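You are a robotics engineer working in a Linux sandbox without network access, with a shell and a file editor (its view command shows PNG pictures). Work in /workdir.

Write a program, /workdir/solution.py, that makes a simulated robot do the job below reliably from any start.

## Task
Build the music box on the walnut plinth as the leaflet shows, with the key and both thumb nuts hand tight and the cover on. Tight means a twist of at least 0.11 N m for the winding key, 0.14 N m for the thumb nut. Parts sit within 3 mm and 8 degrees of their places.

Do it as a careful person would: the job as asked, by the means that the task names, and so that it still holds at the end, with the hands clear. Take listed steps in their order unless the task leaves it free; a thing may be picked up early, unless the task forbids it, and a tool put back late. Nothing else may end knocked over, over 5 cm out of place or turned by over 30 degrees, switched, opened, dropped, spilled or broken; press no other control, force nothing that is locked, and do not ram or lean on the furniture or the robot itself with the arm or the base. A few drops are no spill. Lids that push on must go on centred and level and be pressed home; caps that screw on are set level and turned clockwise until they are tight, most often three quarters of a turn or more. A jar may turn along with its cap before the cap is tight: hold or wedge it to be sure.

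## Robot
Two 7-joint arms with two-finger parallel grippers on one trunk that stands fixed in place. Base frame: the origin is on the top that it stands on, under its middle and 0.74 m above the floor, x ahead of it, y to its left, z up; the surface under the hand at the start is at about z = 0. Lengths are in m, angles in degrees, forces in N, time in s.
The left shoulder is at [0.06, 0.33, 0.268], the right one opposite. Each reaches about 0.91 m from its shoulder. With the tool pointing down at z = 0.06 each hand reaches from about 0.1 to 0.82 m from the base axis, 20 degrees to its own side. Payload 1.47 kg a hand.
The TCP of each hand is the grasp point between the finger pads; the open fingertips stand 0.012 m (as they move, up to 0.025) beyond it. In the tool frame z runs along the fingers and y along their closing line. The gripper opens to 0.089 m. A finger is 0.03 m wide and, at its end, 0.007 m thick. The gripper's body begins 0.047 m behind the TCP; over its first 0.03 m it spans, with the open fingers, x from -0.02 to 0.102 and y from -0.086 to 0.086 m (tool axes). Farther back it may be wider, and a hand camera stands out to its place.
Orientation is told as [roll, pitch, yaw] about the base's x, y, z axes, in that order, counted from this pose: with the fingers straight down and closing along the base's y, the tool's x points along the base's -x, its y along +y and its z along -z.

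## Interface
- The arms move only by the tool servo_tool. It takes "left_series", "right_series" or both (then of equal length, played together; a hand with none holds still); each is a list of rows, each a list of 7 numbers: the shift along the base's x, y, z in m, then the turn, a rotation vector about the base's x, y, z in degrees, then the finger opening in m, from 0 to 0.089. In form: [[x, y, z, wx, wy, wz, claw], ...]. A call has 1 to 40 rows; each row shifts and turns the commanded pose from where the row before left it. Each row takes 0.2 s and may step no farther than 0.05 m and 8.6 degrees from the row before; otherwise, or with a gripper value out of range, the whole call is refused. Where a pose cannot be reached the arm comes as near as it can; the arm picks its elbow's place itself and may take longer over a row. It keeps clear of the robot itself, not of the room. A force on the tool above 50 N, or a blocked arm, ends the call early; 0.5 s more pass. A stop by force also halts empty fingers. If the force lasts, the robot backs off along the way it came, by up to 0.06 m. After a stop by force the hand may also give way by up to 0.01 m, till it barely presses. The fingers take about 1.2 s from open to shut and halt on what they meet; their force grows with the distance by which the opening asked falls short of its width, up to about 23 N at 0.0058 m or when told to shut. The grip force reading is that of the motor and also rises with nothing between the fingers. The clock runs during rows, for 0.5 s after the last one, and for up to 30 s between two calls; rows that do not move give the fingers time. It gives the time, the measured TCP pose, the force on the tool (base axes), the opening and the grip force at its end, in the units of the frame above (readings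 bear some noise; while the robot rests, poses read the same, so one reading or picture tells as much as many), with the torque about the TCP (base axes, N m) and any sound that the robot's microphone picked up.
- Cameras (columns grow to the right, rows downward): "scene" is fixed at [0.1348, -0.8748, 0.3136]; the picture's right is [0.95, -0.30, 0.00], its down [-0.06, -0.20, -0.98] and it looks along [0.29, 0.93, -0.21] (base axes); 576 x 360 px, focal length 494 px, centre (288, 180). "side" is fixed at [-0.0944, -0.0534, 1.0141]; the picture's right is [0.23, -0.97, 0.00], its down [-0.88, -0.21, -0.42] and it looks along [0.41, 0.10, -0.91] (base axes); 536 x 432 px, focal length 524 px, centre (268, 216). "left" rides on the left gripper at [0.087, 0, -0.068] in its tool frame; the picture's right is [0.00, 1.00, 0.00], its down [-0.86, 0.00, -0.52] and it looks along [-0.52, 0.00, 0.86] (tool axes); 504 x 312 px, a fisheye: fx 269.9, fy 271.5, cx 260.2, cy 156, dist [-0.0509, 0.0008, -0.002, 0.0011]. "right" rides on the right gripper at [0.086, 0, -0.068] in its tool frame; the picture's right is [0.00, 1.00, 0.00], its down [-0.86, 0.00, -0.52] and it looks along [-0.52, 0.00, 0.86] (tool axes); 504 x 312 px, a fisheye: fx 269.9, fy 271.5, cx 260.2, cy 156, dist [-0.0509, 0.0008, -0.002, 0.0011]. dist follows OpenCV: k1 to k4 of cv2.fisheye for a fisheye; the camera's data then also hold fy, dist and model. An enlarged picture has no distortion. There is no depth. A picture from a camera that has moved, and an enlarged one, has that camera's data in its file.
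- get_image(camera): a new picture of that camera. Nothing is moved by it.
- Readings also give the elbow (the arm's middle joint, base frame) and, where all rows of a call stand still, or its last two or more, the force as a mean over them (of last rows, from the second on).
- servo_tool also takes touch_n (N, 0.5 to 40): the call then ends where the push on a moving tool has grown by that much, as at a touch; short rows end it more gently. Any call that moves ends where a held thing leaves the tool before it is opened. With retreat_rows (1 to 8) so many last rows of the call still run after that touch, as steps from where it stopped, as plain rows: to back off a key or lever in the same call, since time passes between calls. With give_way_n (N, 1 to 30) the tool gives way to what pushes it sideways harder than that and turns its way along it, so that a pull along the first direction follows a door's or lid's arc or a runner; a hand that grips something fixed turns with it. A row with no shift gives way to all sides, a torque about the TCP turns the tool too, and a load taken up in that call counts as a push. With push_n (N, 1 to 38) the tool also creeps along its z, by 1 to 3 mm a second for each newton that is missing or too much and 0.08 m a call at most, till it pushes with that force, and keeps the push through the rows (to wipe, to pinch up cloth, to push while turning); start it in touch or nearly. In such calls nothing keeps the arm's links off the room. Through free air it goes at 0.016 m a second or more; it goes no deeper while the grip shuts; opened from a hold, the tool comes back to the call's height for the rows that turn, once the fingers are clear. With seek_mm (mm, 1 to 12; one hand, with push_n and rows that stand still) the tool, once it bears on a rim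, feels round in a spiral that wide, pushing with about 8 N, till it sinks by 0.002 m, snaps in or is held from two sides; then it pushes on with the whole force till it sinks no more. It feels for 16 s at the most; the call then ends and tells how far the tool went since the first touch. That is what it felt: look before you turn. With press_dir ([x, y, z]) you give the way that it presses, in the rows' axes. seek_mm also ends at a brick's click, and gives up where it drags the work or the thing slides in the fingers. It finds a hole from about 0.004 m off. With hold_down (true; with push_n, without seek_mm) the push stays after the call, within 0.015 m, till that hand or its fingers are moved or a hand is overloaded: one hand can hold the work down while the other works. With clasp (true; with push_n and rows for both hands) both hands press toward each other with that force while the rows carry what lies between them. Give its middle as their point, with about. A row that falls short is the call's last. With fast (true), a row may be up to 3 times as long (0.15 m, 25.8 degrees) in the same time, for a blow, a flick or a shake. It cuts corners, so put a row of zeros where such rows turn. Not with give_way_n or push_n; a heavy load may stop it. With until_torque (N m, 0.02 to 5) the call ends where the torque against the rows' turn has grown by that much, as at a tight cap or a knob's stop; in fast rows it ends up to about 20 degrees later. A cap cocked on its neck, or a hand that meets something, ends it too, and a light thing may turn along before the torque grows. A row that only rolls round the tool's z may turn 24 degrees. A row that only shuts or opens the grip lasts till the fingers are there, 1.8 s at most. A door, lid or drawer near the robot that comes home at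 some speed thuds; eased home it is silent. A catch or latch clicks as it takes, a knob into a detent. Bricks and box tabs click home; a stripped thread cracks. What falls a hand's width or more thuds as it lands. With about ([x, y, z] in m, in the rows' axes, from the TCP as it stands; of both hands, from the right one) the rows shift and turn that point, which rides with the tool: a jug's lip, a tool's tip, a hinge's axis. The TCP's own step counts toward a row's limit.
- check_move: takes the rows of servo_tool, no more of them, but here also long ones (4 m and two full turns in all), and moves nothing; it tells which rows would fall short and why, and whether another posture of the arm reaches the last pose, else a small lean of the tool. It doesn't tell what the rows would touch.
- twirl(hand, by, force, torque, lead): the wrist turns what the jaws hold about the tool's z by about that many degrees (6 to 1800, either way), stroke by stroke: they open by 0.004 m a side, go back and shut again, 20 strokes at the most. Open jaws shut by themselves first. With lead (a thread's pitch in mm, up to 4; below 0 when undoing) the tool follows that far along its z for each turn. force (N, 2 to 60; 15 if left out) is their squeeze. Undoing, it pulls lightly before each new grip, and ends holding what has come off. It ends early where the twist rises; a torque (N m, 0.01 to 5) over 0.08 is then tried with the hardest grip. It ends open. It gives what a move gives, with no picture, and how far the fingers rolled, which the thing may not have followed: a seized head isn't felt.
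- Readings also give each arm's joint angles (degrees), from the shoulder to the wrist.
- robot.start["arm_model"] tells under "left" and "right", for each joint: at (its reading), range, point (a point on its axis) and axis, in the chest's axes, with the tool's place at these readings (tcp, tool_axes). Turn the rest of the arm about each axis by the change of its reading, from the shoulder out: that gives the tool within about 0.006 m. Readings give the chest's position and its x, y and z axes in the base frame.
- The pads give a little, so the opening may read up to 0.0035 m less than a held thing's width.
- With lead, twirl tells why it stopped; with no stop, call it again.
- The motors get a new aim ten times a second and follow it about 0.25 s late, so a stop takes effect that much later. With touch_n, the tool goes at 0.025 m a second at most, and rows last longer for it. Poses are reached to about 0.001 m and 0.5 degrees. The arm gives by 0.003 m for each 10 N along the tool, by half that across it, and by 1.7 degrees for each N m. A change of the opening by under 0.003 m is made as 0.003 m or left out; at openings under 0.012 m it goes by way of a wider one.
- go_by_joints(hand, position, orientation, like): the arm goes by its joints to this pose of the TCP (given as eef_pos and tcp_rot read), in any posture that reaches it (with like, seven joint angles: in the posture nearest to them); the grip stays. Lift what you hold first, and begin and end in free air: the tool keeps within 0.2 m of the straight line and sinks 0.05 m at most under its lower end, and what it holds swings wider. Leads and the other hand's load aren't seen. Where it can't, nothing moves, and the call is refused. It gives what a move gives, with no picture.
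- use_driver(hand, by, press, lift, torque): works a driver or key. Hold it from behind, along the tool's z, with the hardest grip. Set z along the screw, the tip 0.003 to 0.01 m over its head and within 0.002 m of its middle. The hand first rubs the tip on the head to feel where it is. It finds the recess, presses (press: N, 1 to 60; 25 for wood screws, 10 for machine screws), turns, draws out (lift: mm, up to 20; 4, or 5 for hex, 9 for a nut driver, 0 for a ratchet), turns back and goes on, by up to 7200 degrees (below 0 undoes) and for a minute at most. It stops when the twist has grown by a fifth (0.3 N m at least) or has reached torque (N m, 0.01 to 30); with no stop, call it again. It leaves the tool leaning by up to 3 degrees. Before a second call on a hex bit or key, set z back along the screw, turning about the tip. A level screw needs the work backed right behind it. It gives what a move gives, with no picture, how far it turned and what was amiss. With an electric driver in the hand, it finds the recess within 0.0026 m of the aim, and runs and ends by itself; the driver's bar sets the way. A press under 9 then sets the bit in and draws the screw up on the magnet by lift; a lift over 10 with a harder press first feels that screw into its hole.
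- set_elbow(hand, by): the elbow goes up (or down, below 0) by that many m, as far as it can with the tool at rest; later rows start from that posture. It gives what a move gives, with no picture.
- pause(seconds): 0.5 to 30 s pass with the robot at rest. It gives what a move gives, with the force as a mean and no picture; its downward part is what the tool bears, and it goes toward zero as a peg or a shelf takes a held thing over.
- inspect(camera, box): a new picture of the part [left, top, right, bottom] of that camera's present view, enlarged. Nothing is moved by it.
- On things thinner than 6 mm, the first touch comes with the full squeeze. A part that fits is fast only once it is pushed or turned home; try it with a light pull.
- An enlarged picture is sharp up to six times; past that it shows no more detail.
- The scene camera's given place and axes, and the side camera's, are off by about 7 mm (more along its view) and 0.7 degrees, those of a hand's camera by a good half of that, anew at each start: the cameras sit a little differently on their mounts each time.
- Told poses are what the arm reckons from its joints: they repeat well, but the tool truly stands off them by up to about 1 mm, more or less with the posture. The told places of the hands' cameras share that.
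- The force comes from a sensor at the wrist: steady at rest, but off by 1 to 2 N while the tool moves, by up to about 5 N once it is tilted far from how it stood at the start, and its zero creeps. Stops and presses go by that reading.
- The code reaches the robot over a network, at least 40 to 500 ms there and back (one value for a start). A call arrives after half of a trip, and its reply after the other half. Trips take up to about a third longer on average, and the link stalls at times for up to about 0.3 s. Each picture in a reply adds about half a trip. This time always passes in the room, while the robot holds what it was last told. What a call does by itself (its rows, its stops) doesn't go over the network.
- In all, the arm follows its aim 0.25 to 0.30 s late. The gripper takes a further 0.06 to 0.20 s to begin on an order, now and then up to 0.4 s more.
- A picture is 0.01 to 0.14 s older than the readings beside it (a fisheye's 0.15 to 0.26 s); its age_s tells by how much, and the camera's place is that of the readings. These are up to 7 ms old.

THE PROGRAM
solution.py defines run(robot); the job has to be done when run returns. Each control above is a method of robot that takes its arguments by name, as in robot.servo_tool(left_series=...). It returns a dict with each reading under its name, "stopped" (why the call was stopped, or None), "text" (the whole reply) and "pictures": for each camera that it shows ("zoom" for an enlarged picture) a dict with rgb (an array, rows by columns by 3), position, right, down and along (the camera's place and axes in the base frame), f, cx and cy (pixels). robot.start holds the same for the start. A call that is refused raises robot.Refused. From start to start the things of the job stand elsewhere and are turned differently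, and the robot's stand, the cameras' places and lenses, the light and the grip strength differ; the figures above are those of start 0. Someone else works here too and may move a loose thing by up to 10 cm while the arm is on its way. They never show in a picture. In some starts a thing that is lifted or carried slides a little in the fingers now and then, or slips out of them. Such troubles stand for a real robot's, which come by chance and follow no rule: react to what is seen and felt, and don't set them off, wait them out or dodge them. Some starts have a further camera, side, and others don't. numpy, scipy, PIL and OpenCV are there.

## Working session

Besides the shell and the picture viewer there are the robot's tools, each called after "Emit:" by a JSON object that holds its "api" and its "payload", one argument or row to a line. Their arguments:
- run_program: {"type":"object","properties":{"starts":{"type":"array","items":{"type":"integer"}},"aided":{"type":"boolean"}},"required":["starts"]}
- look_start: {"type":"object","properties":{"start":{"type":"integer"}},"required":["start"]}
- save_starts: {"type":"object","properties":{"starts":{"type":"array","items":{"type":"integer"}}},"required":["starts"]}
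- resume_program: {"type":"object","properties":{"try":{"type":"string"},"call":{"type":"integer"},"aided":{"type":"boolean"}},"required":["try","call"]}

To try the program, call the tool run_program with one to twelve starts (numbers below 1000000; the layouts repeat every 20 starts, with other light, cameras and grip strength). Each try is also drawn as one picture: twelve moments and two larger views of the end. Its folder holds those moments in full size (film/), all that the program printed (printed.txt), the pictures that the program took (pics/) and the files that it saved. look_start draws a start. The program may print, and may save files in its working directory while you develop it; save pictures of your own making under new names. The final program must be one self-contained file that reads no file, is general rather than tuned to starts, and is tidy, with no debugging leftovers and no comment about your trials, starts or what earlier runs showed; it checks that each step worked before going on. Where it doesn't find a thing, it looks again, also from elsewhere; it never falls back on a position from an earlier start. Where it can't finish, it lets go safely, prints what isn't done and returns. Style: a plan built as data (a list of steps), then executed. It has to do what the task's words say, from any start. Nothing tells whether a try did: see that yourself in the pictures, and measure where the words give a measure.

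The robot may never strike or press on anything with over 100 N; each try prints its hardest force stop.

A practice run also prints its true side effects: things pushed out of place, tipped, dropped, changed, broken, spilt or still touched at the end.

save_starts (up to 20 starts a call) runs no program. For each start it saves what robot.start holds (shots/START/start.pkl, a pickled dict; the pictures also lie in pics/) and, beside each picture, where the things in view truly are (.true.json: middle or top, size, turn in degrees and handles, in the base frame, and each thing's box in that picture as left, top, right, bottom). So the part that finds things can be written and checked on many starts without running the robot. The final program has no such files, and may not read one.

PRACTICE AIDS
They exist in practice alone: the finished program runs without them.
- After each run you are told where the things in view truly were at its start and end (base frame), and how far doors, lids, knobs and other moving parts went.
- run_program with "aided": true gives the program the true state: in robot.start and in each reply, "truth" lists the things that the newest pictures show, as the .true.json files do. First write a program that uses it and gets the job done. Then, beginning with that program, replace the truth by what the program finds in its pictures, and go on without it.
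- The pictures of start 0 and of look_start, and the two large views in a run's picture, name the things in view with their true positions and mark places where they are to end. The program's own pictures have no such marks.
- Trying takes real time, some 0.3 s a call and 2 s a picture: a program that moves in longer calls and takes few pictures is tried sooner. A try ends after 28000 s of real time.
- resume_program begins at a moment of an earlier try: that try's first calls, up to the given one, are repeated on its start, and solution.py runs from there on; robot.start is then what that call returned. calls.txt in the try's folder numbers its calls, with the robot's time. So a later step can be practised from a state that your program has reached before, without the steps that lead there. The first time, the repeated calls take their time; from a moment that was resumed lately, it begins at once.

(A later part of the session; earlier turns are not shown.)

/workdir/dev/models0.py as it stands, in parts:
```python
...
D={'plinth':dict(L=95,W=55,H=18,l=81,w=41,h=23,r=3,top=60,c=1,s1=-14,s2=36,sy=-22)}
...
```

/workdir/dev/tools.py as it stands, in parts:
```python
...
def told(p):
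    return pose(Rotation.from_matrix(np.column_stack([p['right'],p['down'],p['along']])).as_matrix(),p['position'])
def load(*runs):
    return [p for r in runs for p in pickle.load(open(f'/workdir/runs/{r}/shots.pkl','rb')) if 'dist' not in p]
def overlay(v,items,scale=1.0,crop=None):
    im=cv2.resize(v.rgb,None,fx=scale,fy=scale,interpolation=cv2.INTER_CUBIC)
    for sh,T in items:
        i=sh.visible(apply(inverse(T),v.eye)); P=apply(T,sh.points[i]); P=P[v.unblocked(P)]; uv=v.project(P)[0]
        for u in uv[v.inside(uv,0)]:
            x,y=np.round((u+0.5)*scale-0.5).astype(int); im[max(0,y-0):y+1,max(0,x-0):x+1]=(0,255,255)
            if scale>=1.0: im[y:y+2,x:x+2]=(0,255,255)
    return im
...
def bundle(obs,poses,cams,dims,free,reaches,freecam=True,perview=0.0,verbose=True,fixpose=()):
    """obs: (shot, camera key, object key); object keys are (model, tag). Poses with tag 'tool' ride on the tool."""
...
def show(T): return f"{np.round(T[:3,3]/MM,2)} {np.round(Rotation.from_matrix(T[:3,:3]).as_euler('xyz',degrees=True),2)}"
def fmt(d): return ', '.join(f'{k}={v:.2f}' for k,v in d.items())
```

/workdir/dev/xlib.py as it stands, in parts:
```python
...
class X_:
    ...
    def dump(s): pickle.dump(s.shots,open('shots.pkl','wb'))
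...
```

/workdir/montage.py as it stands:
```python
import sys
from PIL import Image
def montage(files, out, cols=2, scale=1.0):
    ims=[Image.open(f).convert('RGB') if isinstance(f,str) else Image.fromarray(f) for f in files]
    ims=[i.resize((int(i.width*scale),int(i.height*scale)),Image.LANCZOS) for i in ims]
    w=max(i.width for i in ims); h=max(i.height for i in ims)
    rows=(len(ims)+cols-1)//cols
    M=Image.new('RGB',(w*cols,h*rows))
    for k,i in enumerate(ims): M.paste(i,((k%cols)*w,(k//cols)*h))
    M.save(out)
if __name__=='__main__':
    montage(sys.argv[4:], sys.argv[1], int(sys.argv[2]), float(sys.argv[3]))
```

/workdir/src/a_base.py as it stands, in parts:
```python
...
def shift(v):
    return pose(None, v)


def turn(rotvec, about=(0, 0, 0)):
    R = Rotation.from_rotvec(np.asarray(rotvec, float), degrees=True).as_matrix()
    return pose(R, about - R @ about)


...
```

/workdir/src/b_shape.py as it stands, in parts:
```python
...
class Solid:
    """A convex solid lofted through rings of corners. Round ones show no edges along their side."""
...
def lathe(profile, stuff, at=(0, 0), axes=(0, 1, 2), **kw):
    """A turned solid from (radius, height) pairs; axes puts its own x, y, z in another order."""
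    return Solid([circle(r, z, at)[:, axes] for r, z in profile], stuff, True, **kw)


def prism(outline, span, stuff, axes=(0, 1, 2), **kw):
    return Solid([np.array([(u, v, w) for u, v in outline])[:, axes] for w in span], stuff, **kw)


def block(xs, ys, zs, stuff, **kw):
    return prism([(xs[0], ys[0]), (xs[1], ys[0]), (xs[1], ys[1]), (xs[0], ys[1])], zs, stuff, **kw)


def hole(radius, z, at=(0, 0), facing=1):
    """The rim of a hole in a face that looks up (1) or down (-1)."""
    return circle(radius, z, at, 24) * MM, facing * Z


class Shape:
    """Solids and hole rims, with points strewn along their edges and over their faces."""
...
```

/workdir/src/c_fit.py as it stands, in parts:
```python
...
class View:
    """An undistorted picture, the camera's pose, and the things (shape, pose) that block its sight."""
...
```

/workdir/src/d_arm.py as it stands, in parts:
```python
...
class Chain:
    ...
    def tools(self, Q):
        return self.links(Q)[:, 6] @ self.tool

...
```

View /tmp/m1.png

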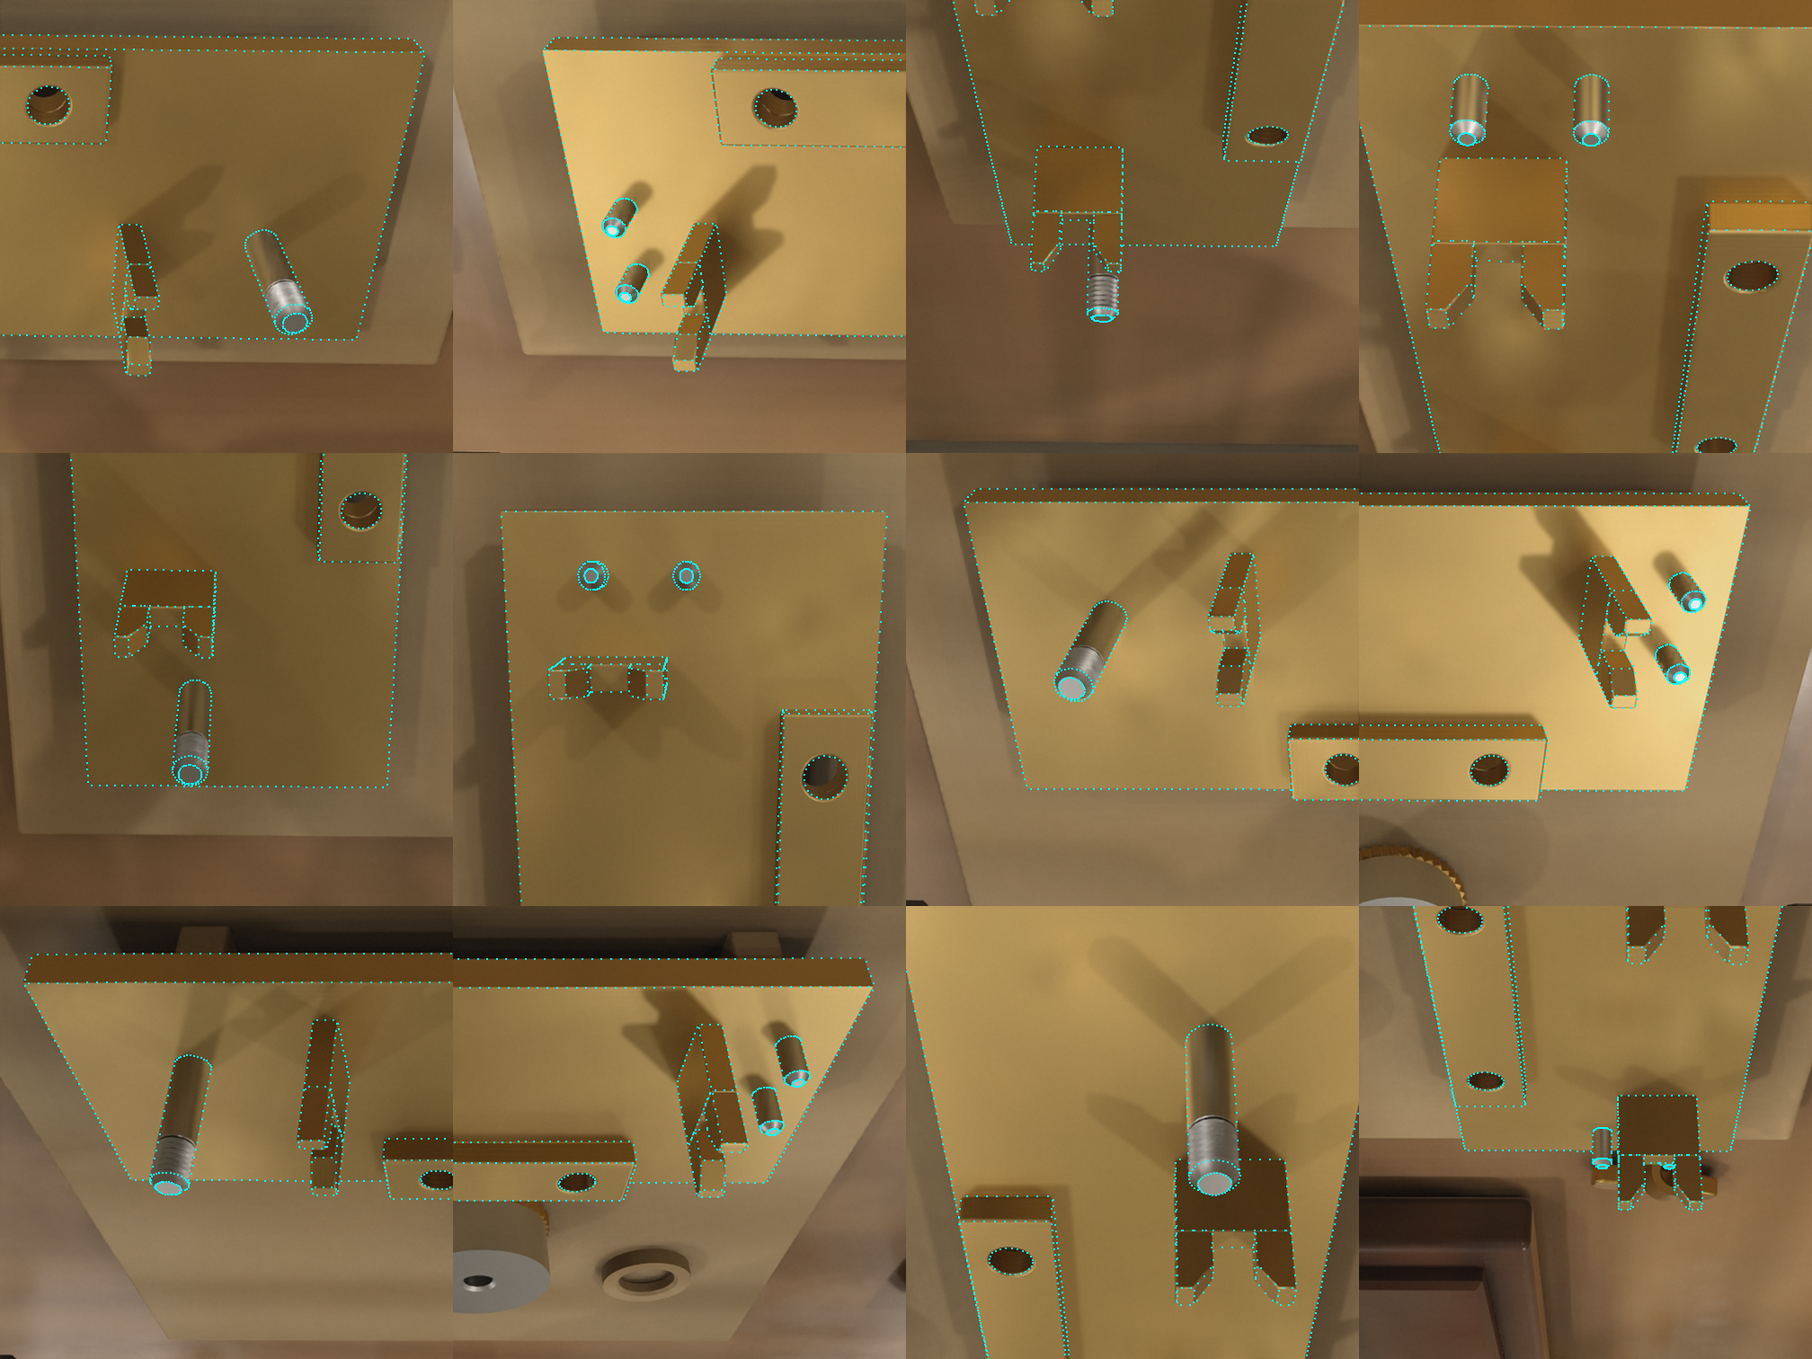

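```bash
cd /workdir; python3 montage.py /tmp/m.png 4 0.9 runs/007_start15/key_*.png runs/007_start15/gov_*.png;  python3 montage.py /tmp/m2.png 4 0.9 runs/007_start15/barrel_*.png runs/007_start15/nut_*.png runs/007_start15/plinth_r_0*.png
```

```text
(no output)
```

View /tmp/m.png

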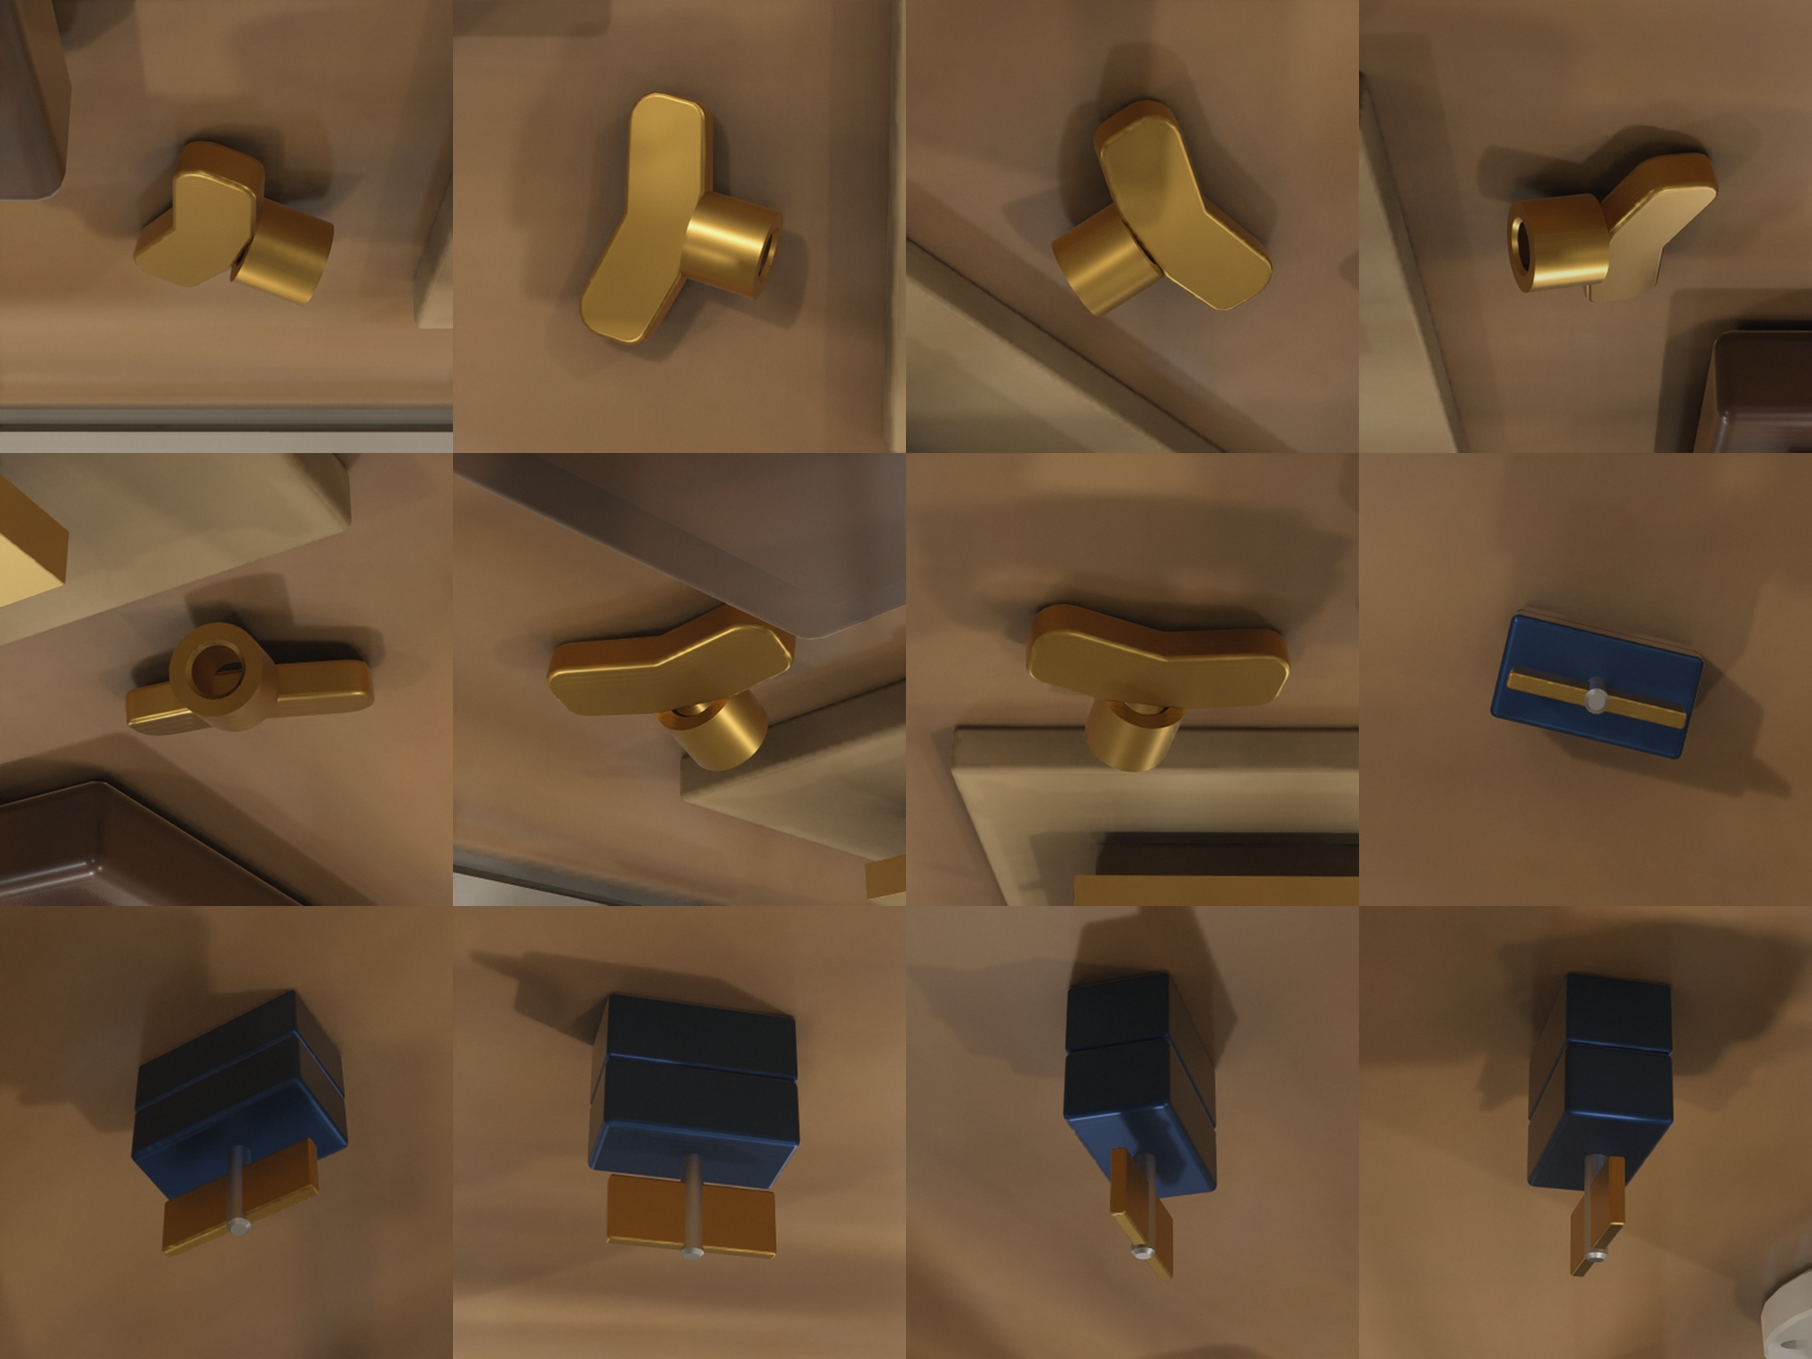

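View /tmp/m2.png

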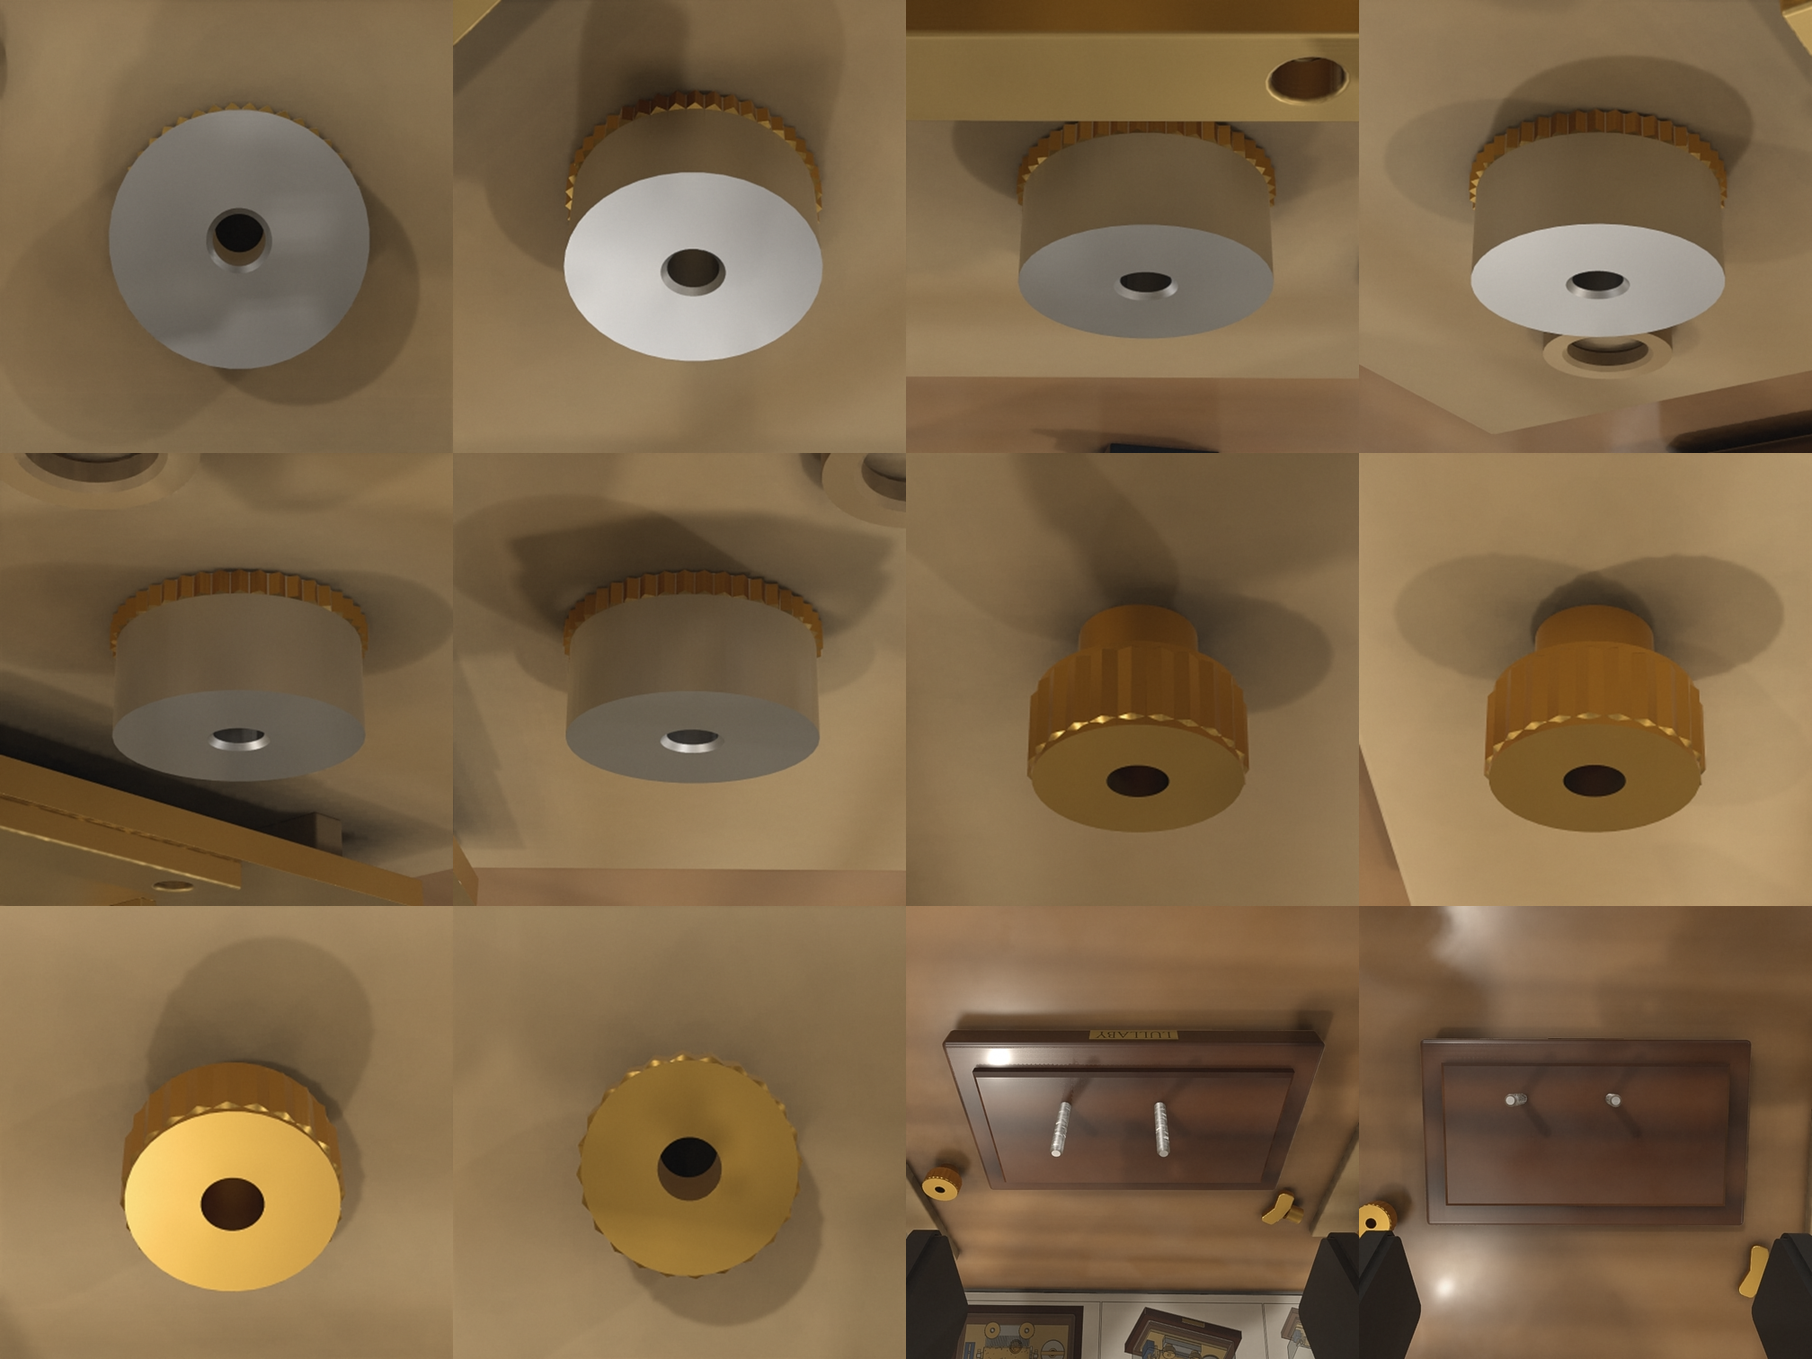

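```bash
cd /workdir; python3 montage.py /tmp/m.png 4 0.9 runs/007_start15/cyl_*.png runs/007_start15/comb_*.png runs/007_start15/cover_r_0*.png;  python3 montage.py /tmp/m2.png 3 1.2 runs/007_start15/cover_r_-*.png runs/007_start15/plinth_r_-*.png
```

```text
(no output)
```

View /tmp/m.png

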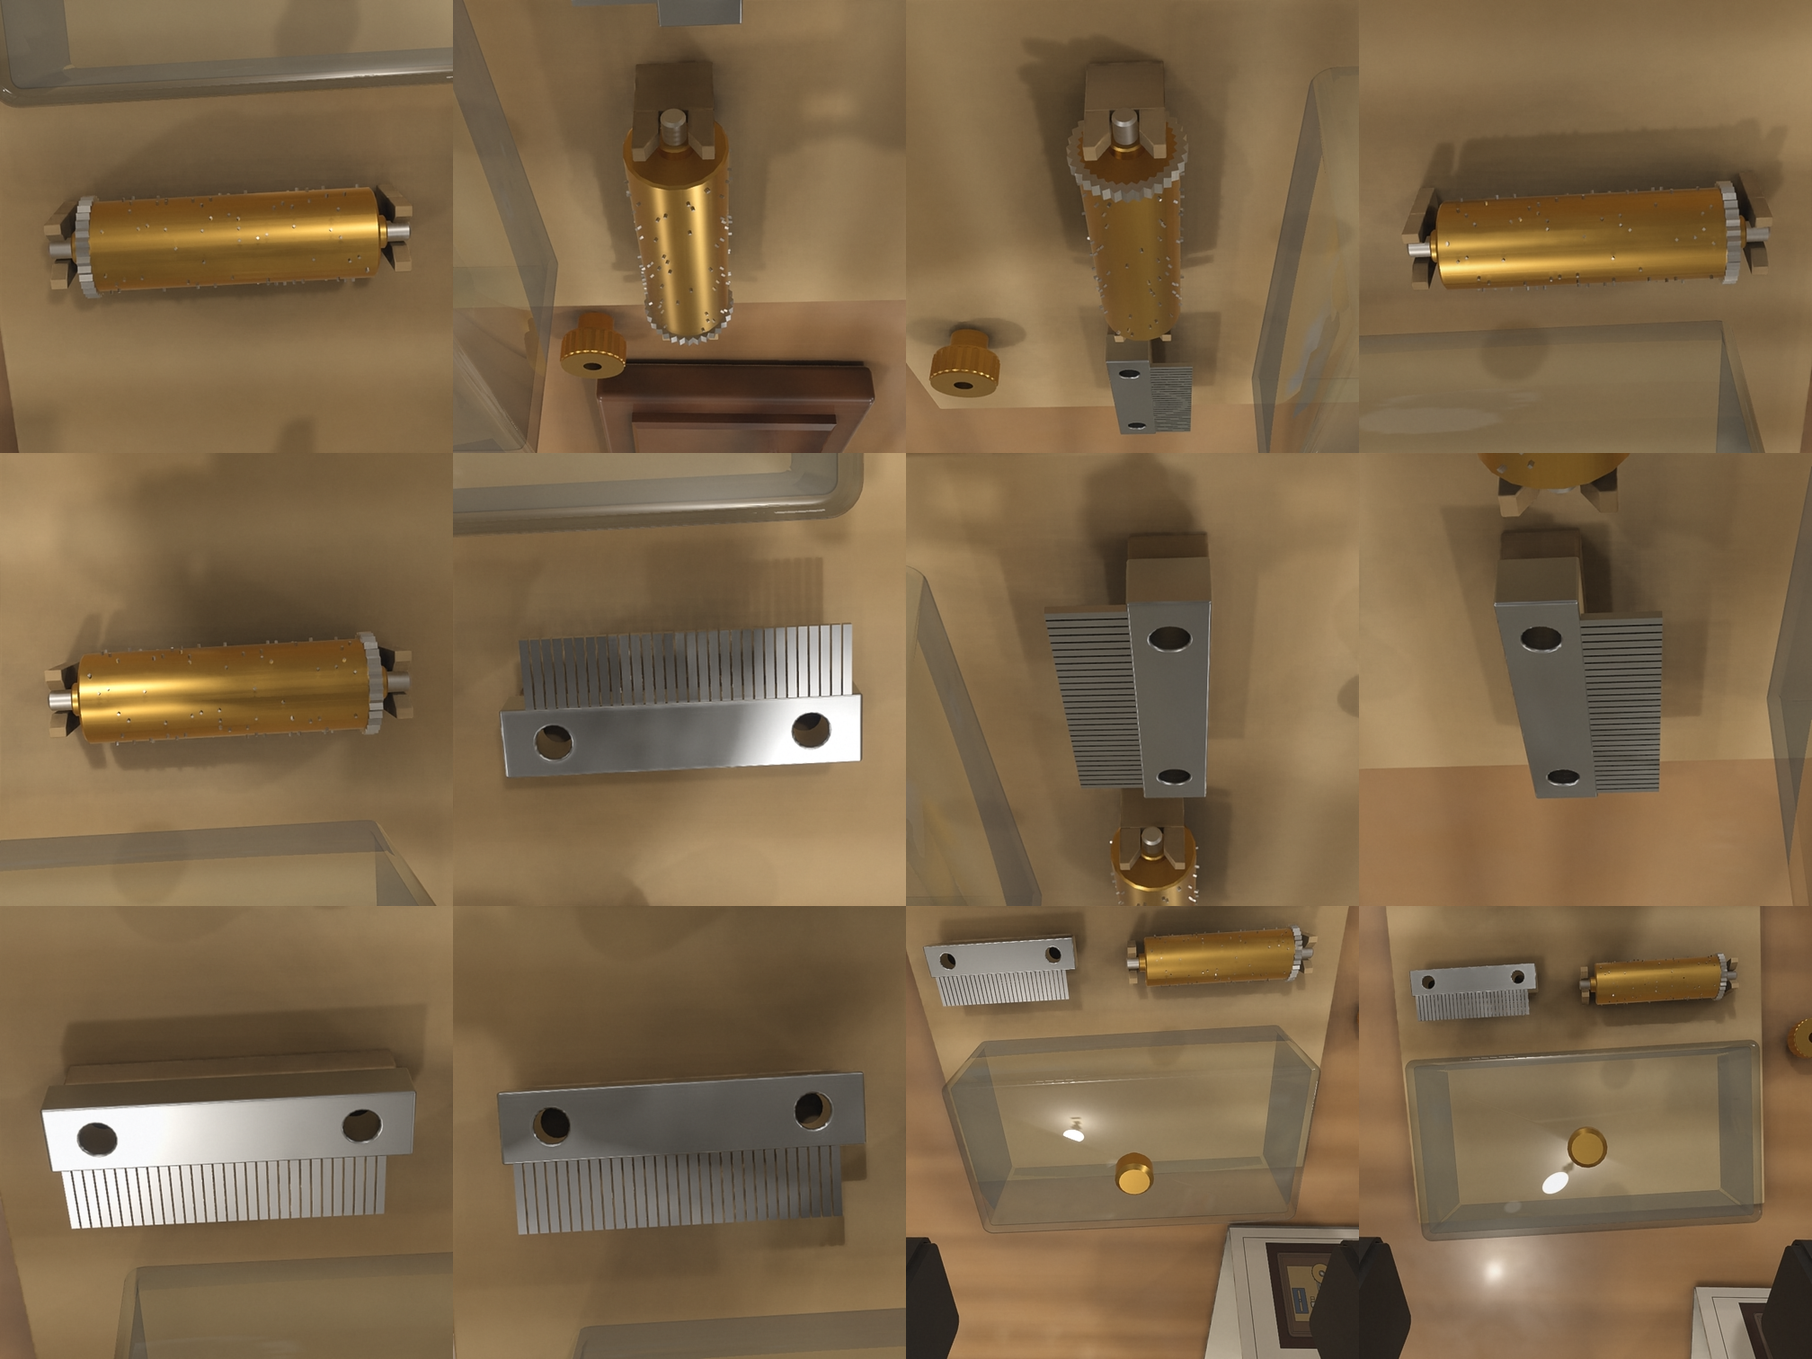

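View /tmp/m2.png

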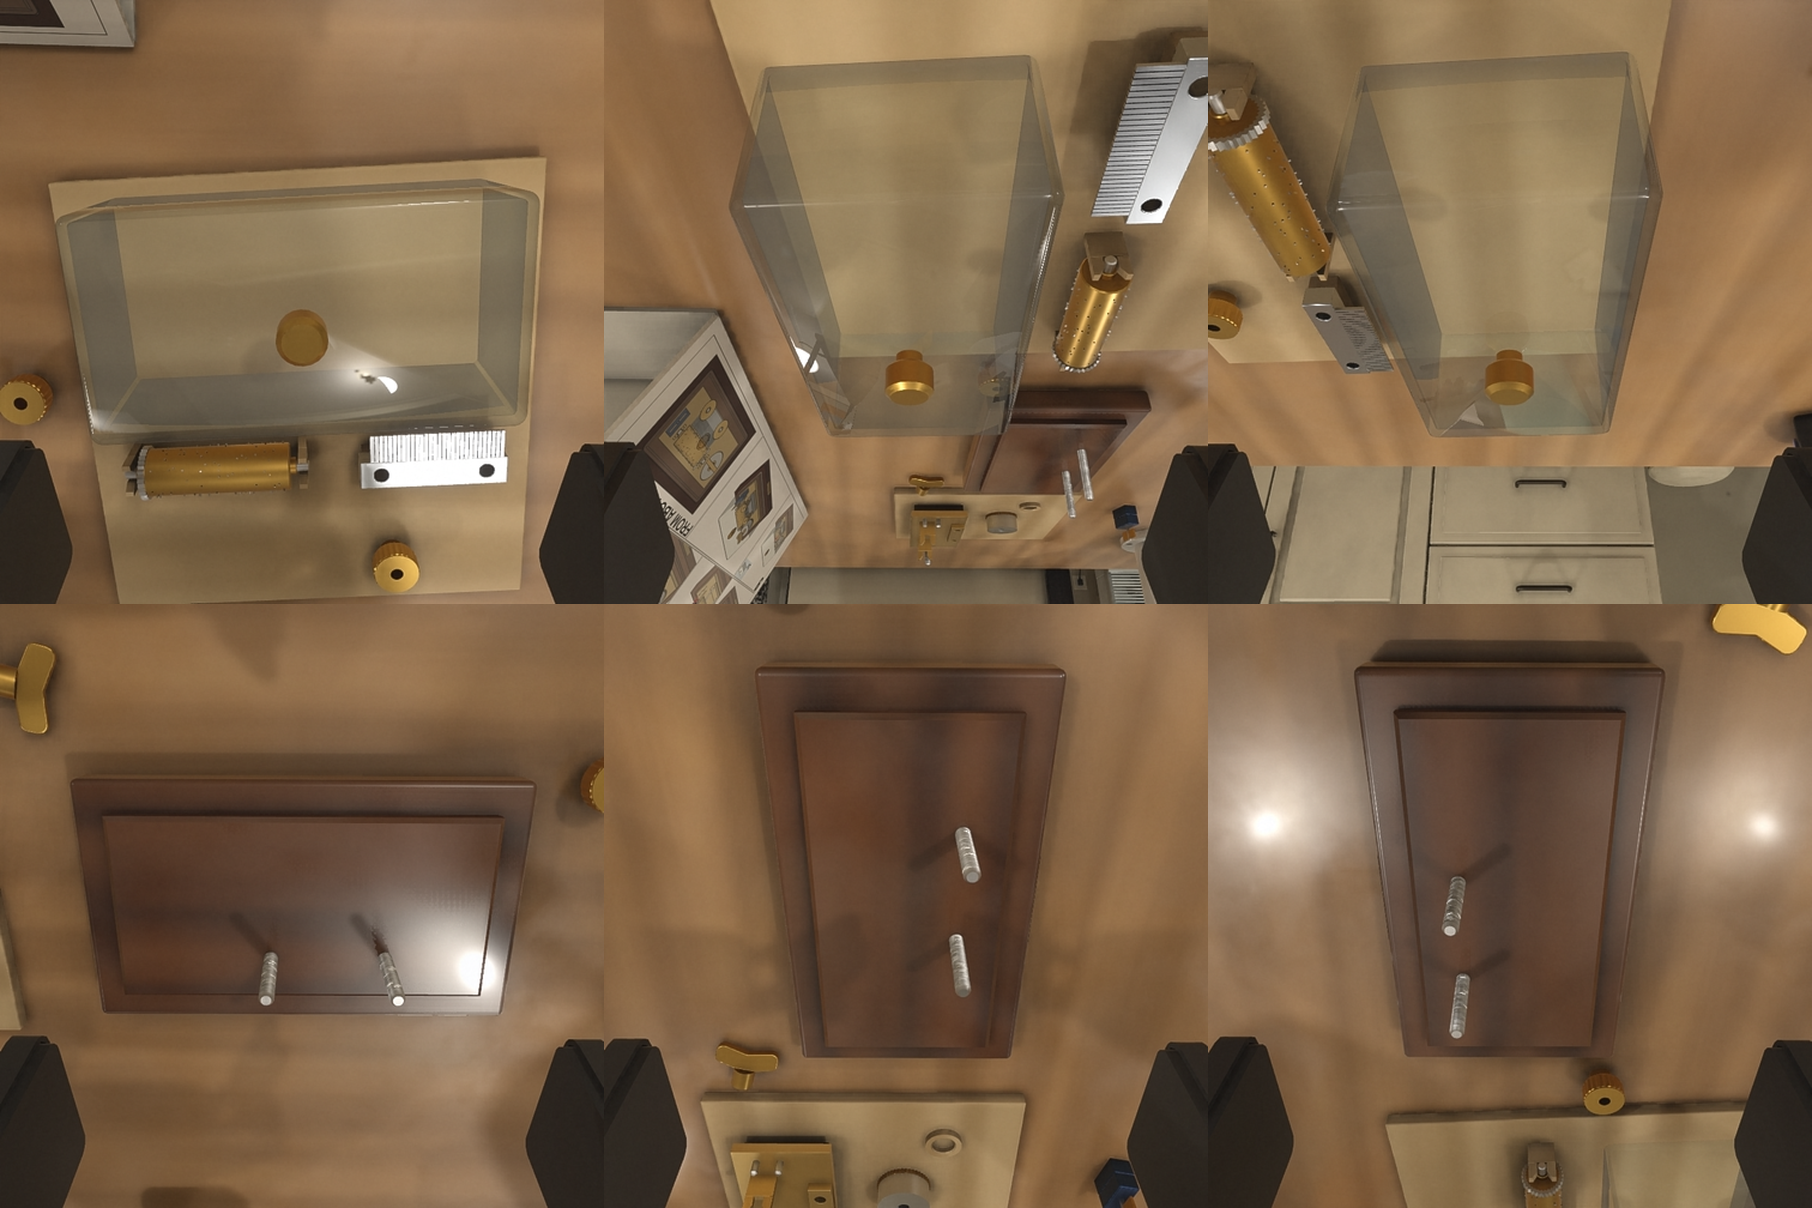

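```bash
cd /workdir; cat >> dev/models0.py <<'EOF'
D['bed']=dict(L=75,W=29,t=6,l0=-24,l1=46,ly0=-28,ly1=-14,lz=10.8,ar=3,top=30,ac=1,ax=-54,ay=8,pr=2,pz=14,pc=1,px=66,py0=1,py1=15,f0=-30,f1=52,ft=2,fy=12,z1=19,z2=25,z3=29,fa=8,fb=3,fc=5.6,hr=3.4,h0=-14,h1=36,hy=-21)
def oblong(x,y,r,z):
    a=np.radians([0,30,60,90])
    return [(sx*(x-r)+r*np.cos(b+k*np.pi/2),sy*(y-r)+r*np.sin(b+k*np.pi/2),z) for k,(sx,sy) in enumerate(((1,1),(-1,1),(-1,-1),(1,-1))) for b in a]
def pillow(x,y,zs,r,stuff,**kw):
    a=np.radians([5,35,62,90]); ins=r*(1-np.sin(a)); up=r*(1-np.cos(a))
    return Solid([oblong(x-i,y-i,r-i,zs[0]+u) for i,u in zip(ins,up)]+[oblong(x-i,y-i,r-i,zs[1]-u) for i,u in zip(ins[::-1],up[::-1])],stuff,True,**kw)
def rect(x,y,z): return [(x,y,z),(-x,y,z),(-x,-y,z),(x,-y,z)]
def m_plinth(d):
    return Shape([pillow(d['L'],d['W'],(0,d['H']),d['R'],'walnut'),
      Solid([rect(d['l'],d['w'],d['H']),rect(d['l'],d['w'],d['h']-d['cz']),rect(d['l']-d['cx'],d['w']-d['cx'],d['h'])],'walnut')]+
      [lathe([(d['r'],d['h']),(d['r'],d['top']-d['c']),(d['r']-d['c'],d['top'])],'steel',(d[k],d['sy'])) for k in('s1','s2')],spacing=2)
D['plinth']=dict(L=95,W=55,H=18,R=2,l=82,w=42,h=23,cz=1.5,cx=1.5,r=3,top=60,c=1,s1=-14,s2=36,sy=-21)
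def m_barrel(d):
    return Shape([lathe([(d['g'],0),(d['g'],d['gz'])],'brass'),lathe([(d['r'],d['gz']),(d['r'],d['h'])],'steel')],[hole(d['h1'],d['h']),hole(d['h2'],d['h']-d['hc'])],spacing=0.7)
D['barrel']=dict(g=16,gz=3,r=15,h=16,h1=3.9,h2=3.3,hc=0.6)
def m_nut(d):
    return Shape([lathe([(d['r'],0),(d['r'],d['z'])],'brass'),lathe([(d['R'],d['z']),(d['R'],d['h']-d['c']),(d['R']-d['c'],d['h'])],'brass')],[hole(d['hr'],d['h'])],spacing=0.5)
D['nut']=dict(r=6,z=8,R=10.7,h=18,c=0.6,hr=3)
def m_gov(d):
    return Shape([block((-d['a'],d['a']),(-d['b'],d['b']),(0,d['z1']),'blue'),block((-d['a'],d['a']),(-d['b'],d['b']),(d['z1'],d['z2']),'blue'),
        lathe([(d['r'],d['z2']),(d['r'],d['h'])],'steel'),block((-d['t'],d['t']),(-d['v'],d['v']),(d['v0'],d['v1']),'brass')],spacing=0.7)
D['gov']=dict(a=7,b=13,z1=10,z2=20,r=1.3,h=34,t=1,v=11,v0=24,v1=33)
def m_key(d):
    S=[lathe([(d['r'],0),(d['r'],d['hz'])],'brass')]
    for s in(1,-1):
        out=[(0,d['z0']),(d['x0'],d['z0']),(d['x1'],d['z1']),(d['x2'],d['z2']),(d['x3'],d['z3']),(d['x4'],d['z4']),(0,d['z5'])]
        S.append(prism([(s*x,z) for x,z in out],(-d['t'],d['t']),'brass',axes=(0,2,1)))
    return Shape(S,[hole(d['hr'],0,facing=-1)],spacing=0.5)
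D['key']=dict(r=6,hz=10,z0=10,x0=2,x1=15.5,z1=13.5,x2=17,z2=16,x3=15.5,z3=22,x4=13,z4=23,z5=19.8,t=2.5,hr=3.6)
def m_cyl(d):
    A=(2,0,1)
    return Shape([lathe([(d['r'],d['a']),(d['r'],d['b'])],'brass',axes=A),lathe([(d['g'],d['ga']),(d['g'],d['a'])],'steel',axes=A),
       lathe([(d['c'],d['ca']),(d['c'],d['cb'])],'brass',axes=A),lathe([(d['p']-.5,-d['L']),(d['p'],.5-d['L']),(d['p'],d['L']-.5),(d['p']-.5,d['L'])],'steel',axes=A)],spacing=0.8)
D['cyl']=dict(r=10,a=-33,b=36,g=11.3,ga=-36,c=4,ca=-38,cb=38,p=2.5,L=44)
def m_comb(d):
    return Shape([block((-d['L'],d['L']),(-d['W'],d['W']),(0,d['h']),'steel'),block((d['t0'],d['t1']),(d['W'],d['ty']),(d['z0'],d['z1']),'steel')],[hole(d['hr'],d['h'],(s*d['hx'],d['hy'])) for s in(1,-1)],spacing=1)
D['comb']=dict(L=35,W=7,h=10,t0=-32,t1=32,ty=21,z0=7,z1=9,hr=3.4,hx=25,hy=0)
def m_cover(d):
    return Shape([Solid([oblong(d['L'],d['W'],d['R'],0),oblong(d['L'],d['W'],d['R'],d['H']-d['e']),oblong(d['L']-d['e'],d['W']-d['e'],d['R']-d['e']/2,d['H'])],'clear',True),
      lathe([(d['s'],d['H']),(d['s'],d['k0'])],'brass'),lathe([(d['k'],d['k0']),(d['k'],d['top']-d['c']),(d['k']-d['c'],d['top'])],'brass')],spacing=1.5,clear=True)
D['cover']=dict(L=85,W=45,R=3,H=60,e=1,s=4,k0=66,k=8,top=77,c=1.5)
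def m_knob(d):
    return Shape(m_cover(d).solids[1:],spacing=0.5)
D['knob']=D['cover']
M={k[2:]:v for k,v in list(globals().items()) if k.startswith('m_')}
EOF
cat > dev/b4.py <<'EOF'
exec(open('/workdir/dev/tools.py').read())
S=load('005_start15','007_start15')
p3,cams,_=pickle.load(open('/tmp/b3.pkl','rb'))
cams['right']=pickle.load(open('/tmp/b1.pkl','rb'))[1]['right']
def P(c,yaw): return shift(c)@turn([0,0,yaw])
poses={('bed',0):p3['bed',0],('plinth',0):P([.3,-.02,0.0008],-90),('barrel',0):P([.301,.199,.0088],0),('gov',0):P([.163,.196,.0008],-13),
 ('key',0):P([.39,.093,.0055],-15)@turn([105,0,0])@shift([0,0,-.0115]),('cyl',0):P([.322,-.24,.0245],-87),('comb',0):P([.329-.007,-.343,.0165],-87),('nut',0):P([.264,-.329,.0085],0),('cover',0):P([.409,-.28,.0085],-87)}
poses['knob',0]=poses['cover',0].copy()
def O(*names): return [(p,p['hand'],(n,0)) for p in S for n in names if p['name'].startswith(n) or (n=='knob' and p['name'].startswith('cover'))]
if __name__=='__main__':
    V=bundle(O('plinth','bed'),poses,cams,D,{'plinth':['H','l','w','h','top','cz','cx']},[3,3,2,2,1.5,1.5,1,1,.7,.7])
    print(fmt(D['plinth'])); print([show(T) for T in (poses['plinth',0],poses['bed',0],*cams.values())])
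    ob=O('plinth')
    montage([overlay(V[id(p)],[(m_plinth(D['plinth']),poses[o])]) for p,c,o in ob][1:13],'/tmp/m1.png',4,0.9)
    ob=O('key','cyl','comb','nut','gov','barrel','cover')
    ims=[]
    for n in('key','cyl','comb','nut','gov','barrel'):
        for p,c,o in O(n)[:2]: ims.append(overlay(View(p,told(p)@cams[c]),[(M[n](D[n]),poses[o])]))
    montage(ims,'/tmp/m2.png',4,0.9)
    pickle.dump((poses,cams,D),open('/tmp/b4.pkl','wb'))
EOF
time python3 dev/b4.py
```

```text
reach 0.003 rms 0.261 inl 0.70
reach 0.003 rms 0.257 inl 0.70
reach 0.002 rms 0.219 inl 0.67
reach 0.002 rms 0.218 inl 0.67
reach 0.0015 rms 0.199 inl 0.64
reach 0.0015 rms 0.199 inl 0.64
reach 0.001 rms 0.193 inl 0.62
reach 0.001 rms 0.193 inl 0.62
reach 0.0007 rms 0.192 inl 0.60
reach 0.0007 rms 0.193 inl 0.60
L=95.00, W=55.00, H=14.99, R=2.00, l=81.08, w=41.11, h=19.67, cz=0.02, cx=-0.03, r=3.00, top=57.42, c=1.00, s1=-14.00, s2=36.00, sy=-21.00
['[299.98 -19.98   3.33] [  0.19   0.06 -90.17]', '[373.02 219.83  17.81] [  0.05   0.05 -90.17]', '[ 0.15 -0.03  1.38] [ 0.17 -0.61 -0.12]', '[-1.4  -2.89  6.37] [-0.05  0.21 -0.01]']
real	0m8.257s
user	0m7.241s
sys	0m1.137s
```

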